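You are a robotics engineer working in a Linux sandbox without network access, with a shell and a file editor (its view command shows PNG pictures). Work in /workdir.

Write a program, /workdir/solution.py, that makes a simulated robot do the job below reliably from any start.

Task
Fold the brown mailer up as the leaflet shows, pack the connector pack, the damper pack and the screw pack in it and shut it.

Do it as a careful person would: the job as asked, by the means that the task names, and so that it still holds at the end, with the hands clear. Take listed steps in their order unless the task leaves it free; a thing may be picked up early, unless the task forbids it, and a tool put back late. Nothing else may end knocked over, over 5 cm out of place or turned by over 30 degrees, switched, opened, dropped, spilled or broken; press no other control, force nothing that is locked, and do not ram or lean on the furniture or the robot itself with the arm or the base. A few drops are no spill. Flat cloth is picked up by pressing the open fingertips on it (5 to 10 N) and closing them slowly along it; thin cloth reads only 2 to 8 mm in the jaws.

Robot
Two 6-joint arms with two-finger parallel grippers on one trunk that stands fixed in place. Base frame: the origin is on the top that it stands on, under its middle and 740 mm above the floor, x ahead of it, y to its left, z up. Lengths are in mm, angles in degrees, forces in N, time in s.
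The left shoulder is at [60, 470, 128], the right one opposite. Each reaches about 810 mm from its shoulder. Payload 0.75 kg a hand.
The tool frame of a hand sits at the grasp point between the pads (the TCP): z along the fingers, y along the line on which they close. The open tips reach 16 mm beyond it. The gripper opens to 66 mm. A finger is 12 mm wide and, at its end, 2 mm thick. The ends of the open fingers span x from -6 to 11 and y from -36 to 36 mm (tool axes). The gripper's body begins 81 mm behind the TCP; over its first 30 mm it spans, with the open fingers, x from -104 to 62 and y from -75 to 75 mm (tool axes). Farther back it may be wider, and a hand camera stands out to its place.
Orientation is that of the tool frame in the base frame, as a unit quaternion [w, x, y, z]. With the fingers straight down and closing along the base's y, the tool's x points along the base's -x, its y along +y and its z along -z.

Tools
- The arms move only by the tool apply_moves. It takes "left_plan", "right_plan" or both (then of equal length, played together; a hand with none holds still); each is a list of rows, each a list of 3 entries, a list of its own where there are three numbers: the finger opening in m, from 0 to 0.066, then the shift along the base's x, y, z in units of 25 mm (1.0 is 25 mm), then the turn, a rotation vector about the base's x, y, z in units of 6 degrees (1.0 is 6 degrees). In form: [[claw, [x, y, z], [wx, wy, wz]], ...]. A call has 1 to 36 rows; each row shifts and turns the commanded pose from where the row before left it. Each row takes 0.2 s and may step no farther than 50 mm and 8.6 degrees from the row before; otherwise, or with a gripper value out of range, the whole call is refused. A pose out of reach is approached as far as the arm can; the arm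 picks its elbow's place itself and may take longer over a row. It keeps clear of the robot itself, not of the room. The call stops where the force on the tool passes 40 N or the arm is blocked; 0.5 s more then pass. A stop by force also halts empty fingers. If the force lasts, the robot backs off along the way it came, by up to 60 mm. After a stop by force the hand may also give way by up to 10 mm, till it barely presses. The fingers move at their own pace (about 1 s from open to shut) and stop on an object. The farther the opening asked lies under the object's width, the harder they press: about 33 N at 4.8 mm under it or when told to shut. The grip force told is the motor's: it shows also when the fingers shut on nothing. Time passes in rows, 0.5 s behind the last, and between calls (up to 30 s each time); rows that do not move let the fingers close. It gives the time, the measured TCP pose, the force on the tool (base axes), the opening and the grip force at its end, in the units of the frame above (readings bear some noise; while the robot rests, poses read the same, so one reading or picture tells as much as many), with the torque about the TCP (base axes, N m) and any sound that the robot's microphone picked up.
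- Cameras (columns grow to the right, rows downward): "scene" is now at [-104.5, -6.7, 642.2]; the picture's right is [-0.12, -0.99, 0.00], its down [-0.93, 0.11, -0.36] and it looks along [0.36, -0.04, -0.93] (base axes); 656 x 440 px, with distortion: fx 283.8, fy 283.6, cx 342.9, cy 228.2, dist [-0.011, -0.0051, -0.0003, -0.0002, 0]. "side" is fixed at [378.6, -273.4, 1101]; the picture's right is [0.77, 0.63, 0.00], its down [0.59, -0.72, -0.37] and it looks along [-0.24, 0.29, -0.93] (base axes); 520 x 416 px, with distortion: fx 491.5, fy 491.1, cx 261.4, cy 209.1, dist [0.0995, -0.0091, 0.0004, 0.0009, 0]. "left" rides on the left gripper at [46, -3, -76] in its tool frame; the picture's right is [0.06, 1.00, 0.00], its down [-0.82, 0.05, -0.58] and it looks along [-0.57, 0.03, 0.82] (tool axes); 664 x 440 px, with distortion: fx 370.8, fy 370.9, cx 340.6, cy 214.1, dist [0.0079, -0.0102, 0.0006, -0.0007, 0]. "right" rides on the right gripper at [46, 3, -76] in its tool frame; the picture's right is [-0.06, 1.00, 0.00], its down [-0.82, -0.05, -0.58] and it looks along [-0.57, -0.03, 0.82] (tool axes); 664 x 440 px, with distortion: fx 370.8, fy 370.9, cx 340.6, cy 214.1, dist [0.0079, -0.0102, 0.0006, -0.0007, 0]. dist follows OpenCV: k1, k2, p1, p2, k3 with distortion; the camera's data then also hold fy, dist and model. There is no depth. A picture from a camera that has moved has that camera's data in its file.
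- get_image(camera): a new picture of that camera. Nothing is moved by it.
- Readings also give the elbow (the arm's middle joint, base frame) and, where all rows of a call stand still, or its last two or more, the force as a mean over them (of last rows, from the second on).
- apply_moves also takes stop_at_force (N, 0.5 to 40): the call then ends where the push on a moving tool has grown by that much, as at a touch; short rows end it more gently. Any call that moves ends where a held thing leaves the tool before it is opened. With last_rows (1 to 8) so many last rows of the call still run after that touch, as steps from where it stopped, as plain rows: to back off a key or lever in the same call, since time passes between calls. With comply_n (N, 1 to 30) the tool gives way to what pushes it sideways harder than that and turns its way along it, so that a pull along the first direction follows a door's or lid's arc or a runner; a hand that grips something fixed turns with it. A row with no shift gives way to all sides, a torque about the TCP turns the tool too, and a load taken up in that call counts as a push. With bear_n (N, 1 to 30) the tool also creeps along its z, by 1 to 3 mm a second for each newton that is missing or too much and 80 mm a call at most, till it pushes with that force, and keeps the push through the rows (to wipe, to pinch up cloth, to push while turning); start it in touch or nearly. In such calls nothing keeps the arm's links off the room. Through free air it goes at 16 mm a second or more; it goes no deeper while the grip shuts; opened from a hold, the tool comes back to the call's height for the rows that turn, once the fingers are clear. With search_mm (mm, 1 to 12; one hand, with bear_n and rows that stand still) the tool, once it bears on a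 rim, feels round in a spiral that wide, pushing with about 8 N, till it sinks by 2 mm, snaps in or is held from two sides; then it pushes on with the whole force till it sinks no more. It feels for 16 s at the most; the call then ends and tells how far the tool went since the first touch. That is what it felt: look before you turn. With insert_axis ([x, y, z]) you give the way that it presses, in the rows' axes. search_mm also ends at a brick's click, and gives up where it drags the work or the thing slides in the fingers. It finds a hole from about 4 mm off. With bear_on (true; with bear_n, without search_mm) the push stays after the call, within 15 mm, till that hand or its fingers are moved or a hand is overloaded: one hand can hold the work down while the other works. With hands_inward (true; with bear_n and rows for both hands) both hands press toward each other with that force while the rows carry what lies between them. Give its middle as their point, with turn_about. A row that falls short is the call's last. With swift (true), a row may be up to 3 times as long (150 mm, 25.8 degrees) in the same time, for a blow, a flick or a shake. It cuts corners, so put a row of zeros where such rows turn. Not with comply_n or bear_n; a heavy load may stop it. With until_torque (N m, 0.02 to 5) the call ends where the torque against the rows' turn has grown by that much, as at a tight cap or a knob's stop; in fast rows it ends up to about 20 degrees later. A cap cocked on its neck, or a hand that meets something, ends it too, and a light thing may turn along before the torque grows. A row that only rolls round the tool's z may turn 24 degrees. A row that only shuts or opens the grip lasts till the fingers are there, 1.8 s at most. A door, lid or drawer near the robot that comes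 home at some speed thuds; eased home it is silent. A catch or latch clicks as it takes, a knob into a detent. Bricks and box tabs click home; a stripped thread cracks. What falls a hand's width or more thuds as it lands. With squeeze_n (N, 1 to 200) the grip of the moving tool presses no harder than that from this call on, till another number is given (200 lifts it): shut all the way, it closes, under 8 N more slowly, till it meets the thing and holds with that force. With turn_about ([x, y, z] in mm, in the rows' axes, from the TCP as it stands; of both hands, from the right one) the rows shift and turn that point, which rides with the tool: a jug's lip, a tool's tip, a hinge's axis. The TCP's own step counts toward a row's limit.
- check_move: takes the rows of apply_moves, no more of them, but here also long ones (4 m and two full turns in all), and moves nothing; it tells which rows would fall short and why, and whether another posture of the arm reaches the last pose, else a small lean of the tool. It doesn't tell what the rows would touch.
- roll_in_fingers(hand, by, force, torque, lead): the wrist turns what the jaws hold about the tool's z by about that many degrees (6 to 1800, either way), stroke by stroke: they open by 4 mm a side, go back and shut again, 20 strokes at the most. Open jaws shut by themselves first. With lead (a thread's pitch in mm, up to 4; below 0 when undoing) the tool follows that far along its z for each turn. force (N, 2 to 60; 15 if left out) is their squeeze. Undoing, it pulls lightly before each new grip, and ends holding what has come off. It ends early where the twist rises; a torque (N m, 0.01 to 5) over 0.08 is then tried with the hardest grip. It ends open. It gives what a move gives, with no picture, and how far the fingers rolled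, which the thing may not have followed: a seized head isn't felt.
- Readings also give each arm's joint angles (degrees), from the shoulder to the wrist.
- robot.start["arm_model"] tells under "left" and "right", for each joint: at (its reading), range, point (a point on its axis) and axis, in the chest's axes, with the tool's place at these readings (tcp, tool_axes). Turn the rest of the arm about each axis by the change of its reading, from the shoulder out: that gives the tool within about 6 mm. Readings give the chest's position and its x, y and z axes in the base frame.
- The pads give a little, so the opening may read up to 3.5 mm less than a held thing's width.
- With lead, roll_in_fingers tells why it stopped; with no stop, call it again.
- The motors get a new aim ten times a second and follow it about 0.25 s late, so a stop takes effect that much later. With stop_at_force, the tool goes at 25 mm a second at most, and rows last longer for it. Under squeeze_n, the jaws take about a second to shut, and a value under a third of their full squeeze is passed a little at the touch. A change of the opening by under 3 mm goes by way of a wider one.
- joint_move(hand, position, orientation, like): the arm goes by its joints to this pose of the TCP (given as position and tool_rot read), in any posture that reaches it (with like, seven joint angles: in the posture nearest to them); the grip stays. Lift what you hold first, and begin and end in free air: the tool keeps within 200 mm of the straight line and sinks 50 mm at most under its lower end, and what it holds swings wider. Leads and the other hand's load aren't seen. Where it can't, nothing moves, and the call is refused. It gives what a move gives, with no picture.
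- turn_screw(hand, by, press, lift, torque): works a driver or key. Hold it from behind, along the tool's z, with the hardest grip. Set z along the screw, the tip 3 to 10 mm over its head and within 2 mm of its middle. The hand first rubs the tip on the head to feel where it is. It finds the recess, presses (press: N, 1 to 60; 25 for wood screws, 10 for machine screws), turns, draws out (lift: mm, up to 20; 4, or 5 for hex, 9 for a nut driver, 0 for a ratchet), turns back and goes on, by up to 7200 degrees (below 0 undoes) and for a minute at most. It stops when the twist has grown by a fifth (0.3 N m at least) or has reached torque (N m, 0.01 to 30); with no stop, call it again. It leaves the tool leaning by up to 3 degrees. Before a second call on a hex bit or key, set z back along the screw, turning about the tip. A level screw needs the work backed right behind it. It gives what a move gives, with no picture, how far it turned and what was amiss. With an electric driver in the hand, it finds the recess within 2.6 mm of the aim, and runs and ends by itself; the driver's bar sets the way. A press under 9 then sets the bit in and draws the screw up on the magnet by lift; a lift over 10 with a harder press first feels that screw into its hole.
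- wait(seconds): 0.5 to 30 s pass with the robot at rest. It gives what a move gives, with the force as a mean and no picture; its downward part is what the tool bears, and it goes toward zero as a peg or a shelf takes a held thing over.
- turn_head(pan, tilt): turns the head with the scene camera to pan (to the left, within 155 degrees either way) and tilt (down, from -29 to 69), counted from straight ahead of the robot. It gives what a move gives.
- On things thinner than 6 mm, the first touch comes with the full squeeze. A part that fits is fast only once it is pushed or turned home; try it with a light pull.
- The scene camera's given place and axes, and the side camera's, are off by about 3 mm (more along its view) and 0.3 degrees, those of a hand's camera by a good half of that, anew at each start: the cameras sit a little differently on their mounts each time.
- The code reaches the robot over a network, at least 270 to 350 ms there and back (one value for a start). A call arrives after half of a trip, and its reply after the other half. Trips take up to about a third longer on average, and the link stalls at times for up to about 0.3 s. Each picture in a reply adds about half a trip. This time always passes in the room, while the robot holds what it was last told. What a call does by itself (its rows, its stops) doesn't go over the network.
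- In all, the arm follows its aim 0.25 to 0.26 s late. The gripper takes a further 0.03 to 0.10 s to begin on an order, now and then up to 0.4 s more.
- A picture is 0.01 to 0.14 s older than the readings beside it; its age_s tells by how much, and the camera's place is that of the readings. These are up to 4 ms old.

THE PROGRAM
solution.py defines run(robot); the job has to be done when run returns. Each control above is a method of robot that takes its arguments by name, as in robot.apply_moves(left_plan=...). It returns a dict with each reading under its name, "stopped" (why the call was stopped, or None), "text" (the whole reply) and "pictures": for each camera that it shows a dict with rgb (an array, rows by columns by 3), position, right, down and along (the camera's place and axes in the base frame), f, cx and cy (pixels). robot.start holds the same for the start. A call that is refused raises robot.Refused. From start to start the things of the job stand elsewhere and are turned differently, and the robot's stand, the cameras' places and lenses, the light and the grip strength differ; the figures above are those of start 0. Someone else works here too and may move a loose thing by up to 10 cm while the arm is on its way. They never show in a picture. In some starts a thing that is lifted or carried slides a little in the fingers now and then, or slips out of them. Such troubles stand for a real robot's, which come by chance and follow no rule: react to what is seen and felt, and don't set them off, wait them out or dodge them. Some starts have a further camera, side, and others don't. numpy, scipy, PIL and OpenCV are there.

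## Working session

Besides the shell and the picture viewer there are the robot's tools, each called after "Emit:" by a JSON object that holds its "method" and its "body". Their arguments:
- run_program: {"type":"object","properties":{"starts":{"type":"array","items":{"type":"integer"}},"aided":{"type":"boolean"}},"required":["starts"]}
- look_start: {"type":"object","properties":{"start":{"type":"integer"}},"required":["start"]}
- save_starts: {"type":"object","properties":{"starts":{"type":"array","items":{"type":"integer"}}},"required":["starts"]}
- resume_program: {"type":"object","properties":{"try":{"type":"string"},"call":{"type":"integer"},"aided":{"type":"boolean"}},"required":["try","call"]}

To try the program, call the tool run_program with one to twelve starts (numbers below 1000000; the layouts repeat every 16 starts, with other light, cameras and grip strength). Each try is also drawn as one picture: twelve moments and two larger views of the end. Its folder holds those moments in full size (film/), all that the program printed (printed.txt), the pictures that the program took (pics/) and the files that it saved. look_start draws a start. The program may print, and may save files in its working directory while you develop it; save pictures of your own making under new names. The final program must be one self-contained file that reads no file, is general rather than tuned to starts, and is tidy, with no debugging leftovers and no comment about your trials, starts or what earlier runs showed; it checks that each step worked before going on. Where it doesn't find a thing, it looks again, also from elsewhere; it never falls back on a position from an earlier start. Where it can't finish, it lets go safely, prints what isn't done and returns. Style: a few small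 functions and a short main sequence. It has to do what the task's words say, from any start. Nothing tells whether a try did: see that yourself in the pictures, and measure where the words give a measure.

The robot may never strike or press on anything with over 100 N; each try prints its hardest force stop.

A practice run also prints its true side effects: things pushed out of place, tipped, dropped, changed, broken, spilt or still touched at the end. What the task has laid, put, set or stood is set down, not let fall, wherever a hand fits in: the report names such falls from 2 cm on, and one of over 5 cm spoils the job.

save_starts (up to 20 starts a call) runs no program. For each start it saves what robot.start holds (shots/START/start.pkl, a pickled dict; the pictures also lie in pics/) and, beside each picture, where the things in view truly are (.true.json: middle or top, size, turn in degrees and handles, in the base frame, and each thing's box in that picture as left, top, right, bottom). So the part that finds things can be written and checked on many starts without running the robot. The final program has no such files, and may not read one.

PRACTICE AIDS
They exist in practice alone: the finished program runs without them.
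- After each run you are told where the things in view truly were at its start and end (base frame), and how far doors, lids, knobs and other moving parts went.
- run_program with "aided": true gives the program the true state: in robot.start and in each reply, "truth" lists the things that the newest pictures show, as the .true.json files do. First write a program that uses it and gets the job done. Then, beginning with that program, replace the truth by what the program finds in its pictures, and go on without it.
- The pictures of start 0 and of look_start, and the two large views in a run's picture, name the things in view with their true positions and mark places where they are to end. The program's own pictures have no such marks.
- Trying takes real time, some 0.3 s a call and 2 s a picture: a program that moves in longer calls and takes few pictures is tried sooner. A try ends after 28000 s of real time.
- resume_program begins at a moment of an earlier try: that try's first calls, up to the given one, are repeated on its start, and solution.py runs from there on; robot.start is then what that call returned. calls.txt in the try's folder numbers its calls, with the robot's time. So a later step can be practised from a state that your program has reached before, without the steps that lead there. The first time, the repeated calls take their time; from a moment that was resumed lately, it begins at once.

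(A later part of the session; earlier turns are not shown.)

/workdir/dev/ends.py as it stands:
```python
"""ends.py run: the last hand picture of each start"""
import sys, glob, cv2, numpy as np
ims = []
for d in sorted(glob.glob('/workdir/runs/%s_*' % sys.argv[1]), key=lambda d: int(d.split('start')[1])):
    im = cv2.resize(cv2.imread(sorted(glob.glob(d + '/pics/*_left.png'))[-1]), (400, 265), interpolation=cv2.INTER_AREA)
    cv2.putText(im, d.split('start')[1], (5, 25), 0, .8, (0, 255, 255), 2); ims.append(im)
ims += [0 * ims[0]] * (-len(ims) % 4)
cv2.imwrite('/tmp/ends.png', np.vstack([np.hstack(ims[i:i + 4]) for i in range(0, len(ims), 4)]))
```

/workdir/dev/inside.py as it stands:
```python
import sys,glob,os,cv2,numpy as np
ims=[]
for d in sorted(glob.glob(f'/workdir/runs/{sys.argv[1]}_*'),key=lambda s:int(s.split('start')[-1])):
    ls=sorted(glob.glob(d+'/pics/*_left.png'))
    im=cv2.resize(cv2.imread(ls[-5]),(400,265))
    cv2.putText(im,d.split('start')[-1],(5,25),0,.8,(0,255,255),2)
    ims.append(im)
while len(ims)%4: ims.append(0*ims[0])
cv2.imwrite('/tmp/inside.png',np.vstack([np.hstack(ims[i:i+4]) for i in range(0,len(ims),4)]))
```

```bash
cd /workdir && python dev/ends.py 091; python dev/inside.py 091; python - <<'E'
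import glob,cv2,numpy as np,os
rows=[]
for s in (89,125,128):
    d=f'runs/091_start{s}'
    fs=sorted(glob.glob(d+'/pics/*_left.png'))[-18:-4]
    ims=[]
    for f in fs:
        im=cv2.resize(cv2.imread(f),(228,151)); cv2.putText(im,f'{s}:'+os.path.basename(f)[:3],(3,145),0,.55,(0,255,255),2); ims.append(im)
    rows+= [np.hstack(ims[:7]),np.hstack(ims[7:])]
cv2.imwrite('/tmp/ev.png',np.vstack(rows))
E
sed -n 222,315p runs/091_start89/calls.txt | awk '{printf "%s:%s:%s ", $1,$2,substr($4,1,3)}'
```

```text
222:428.8:app 223:430.8:app 224:432.3:app 225:433.6:app 226:434.7:app 227:437.2:app 228:438.9:app 229:440.4:app 230:440.8:get 231:445.1:app 232:445.4:get 233:446.0:get 234:447.0:get 235:447.6:get 236:449.3:app 237:449.7:get 238:453.3:app 239:453.7:get 240:455.3:app 241:455.7:get 242:460.2:app 243:461.3:app 244:462.4:app 245:463.5:app 246:465.8:app 247:466.2:get 248:466.8:get 249:473.4:app 250:475.4:app 251:477.0:app 252:478.3:app 253:482.2:app 254:483.5:app 255:485.3:app 256:486.6:app 257:488.2:app 258:489.4:joi 259:490.5:joi 260:490.9:get 261:491.5:get 262:493.3:app 263:493.6:get 264:497.7:app 265:498.1:get 266:499.6:app 267:500.0:get 268:504.7:app 269:505.9:app 270:507.0:app 271:508.1:app 272:509.2:app 273:510.3:app 274:511.4:app 275:512.5:app 276:515.2:app 277:515.6:get 278:516.1:get 279:519.5:app 280:521.4:app 281:522.7:app 282:523.9:app 283:525.0:app 284:526.9:app 285:528.6:app 286:530.4:app 287:530.8:get 288:535.0:app 289:535.4:get 290:536.1:get 291:537.0:get 292:537.6:get 293:539.3:app 294:539.7:get 295:543.5:app 296:543.9:get 297:545.5:app 298:545.9:get 299:550.3:app 300:551.5:app 301:552.5:app 302:553.6:app 303:556.2:app 304:556.6:get 305:557.2:get 306:563.8:app 307:565.7:app 308:567.0:app 309:568.2:app 310:569.3:app 311:572.5:app 312:574.1:app 313:575.7:app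 314:576.1:get 315:580.4:app 
```

View /tmp/ends.png

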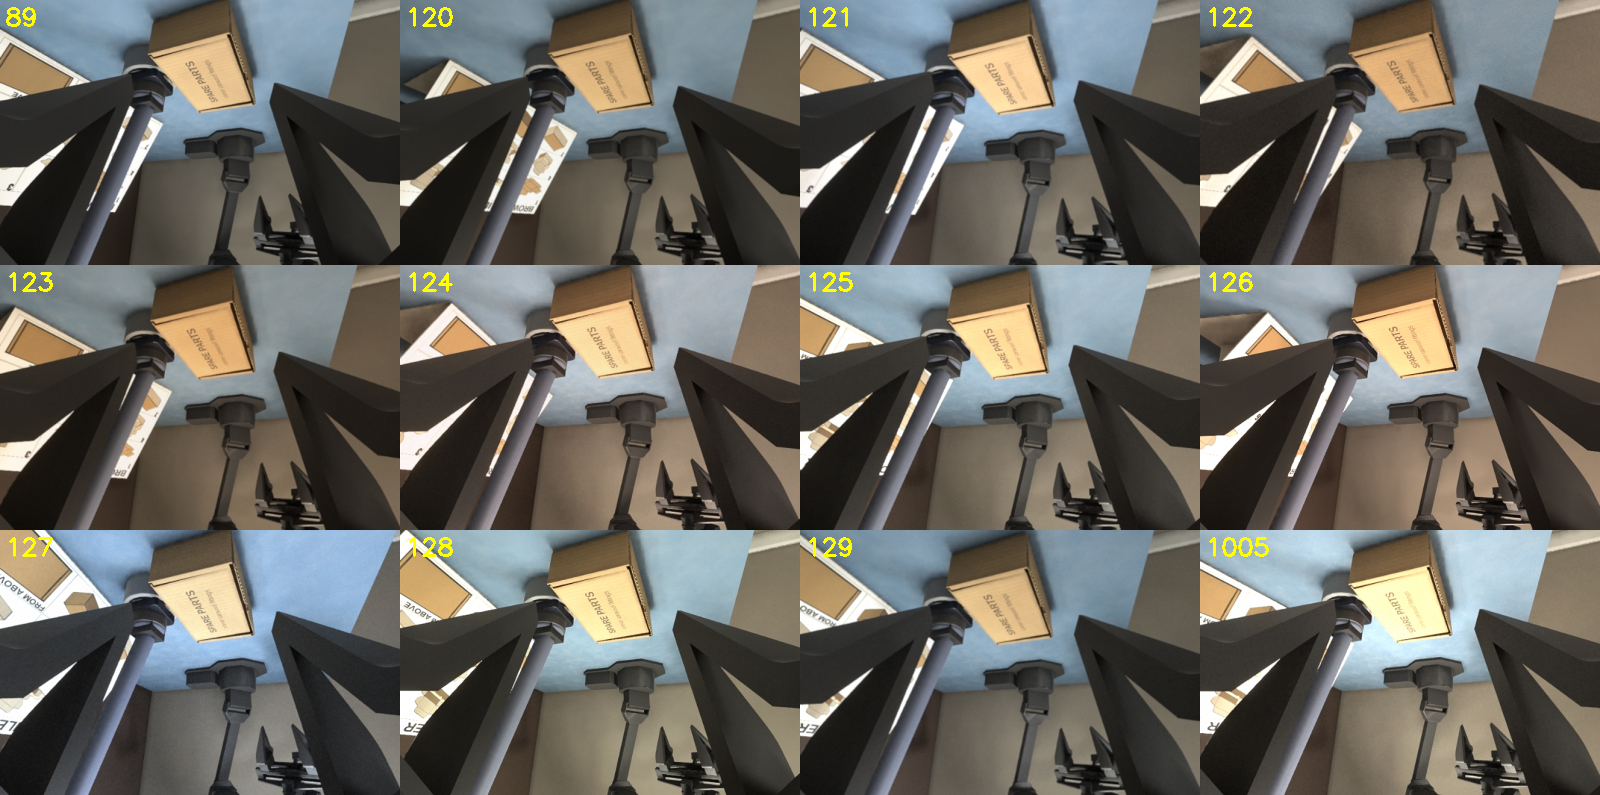

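View /tmp/inside.png

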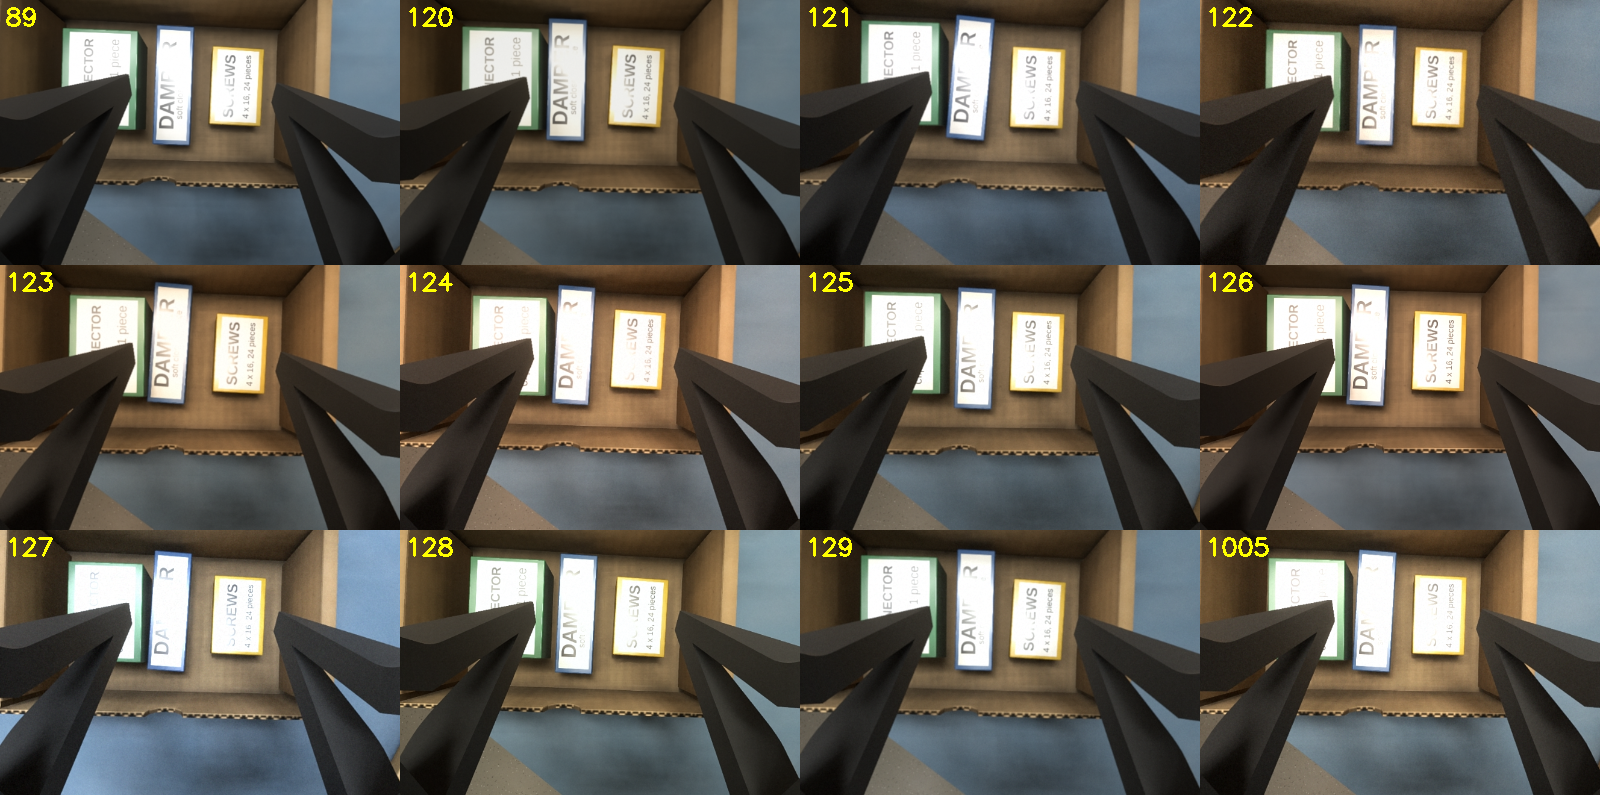

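View /tmp/ev.png

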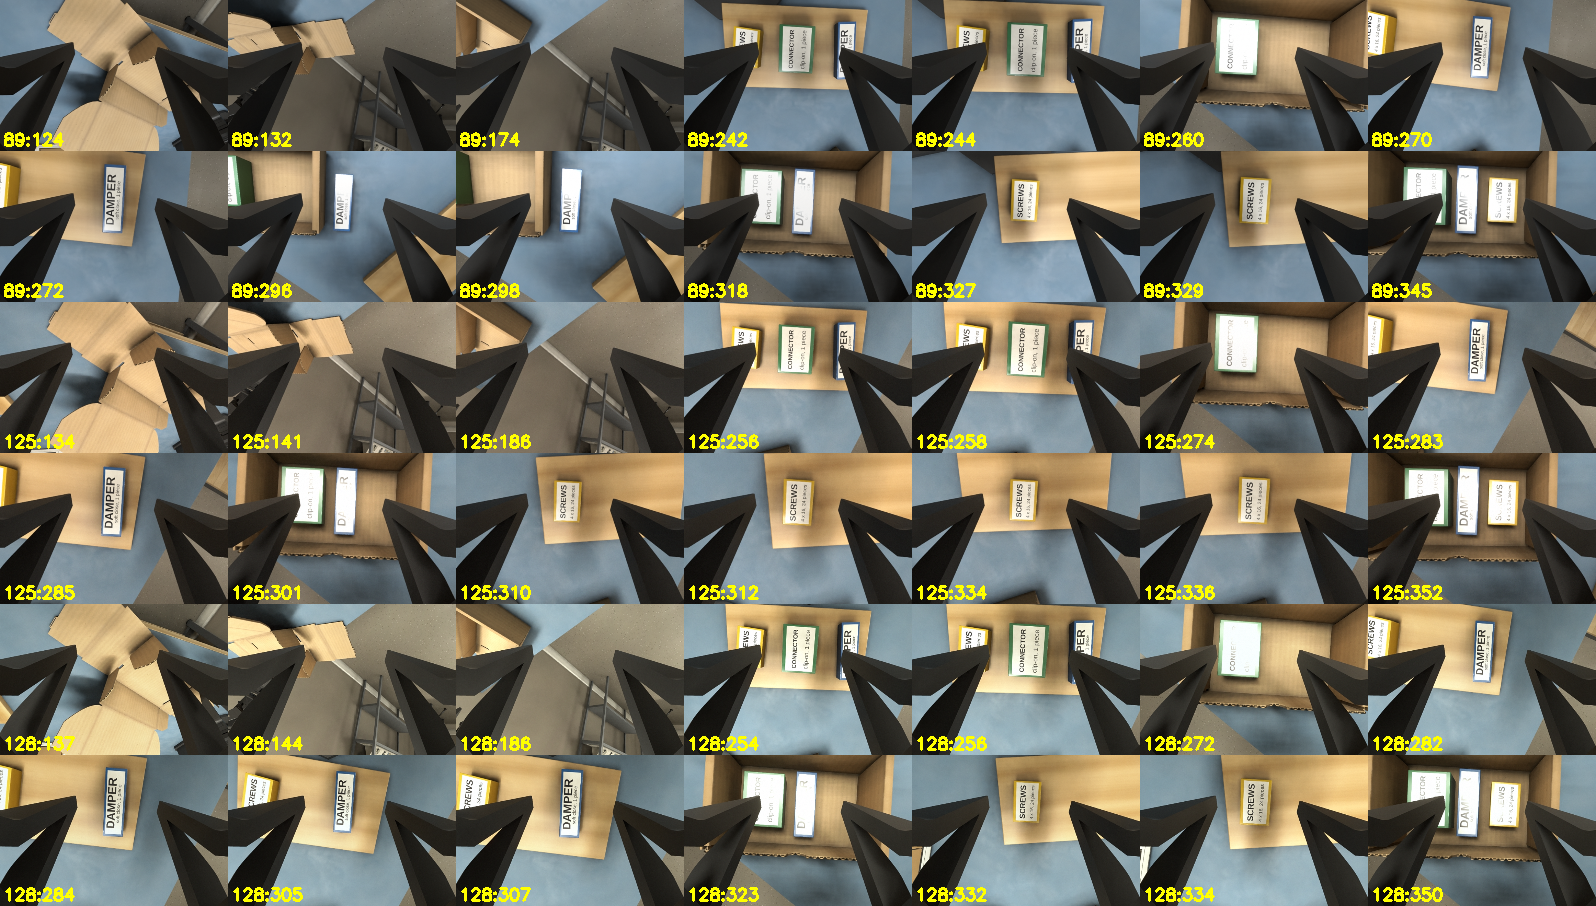

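```bash
cd /workdir && cmp solution.py runs/091_start129/solution.py && echo same && grep -n -i -E "open\(|pickle|truth|DBG|imwrite" solution.py; cp solution.py dev/final_091.py
```

```text
same
```

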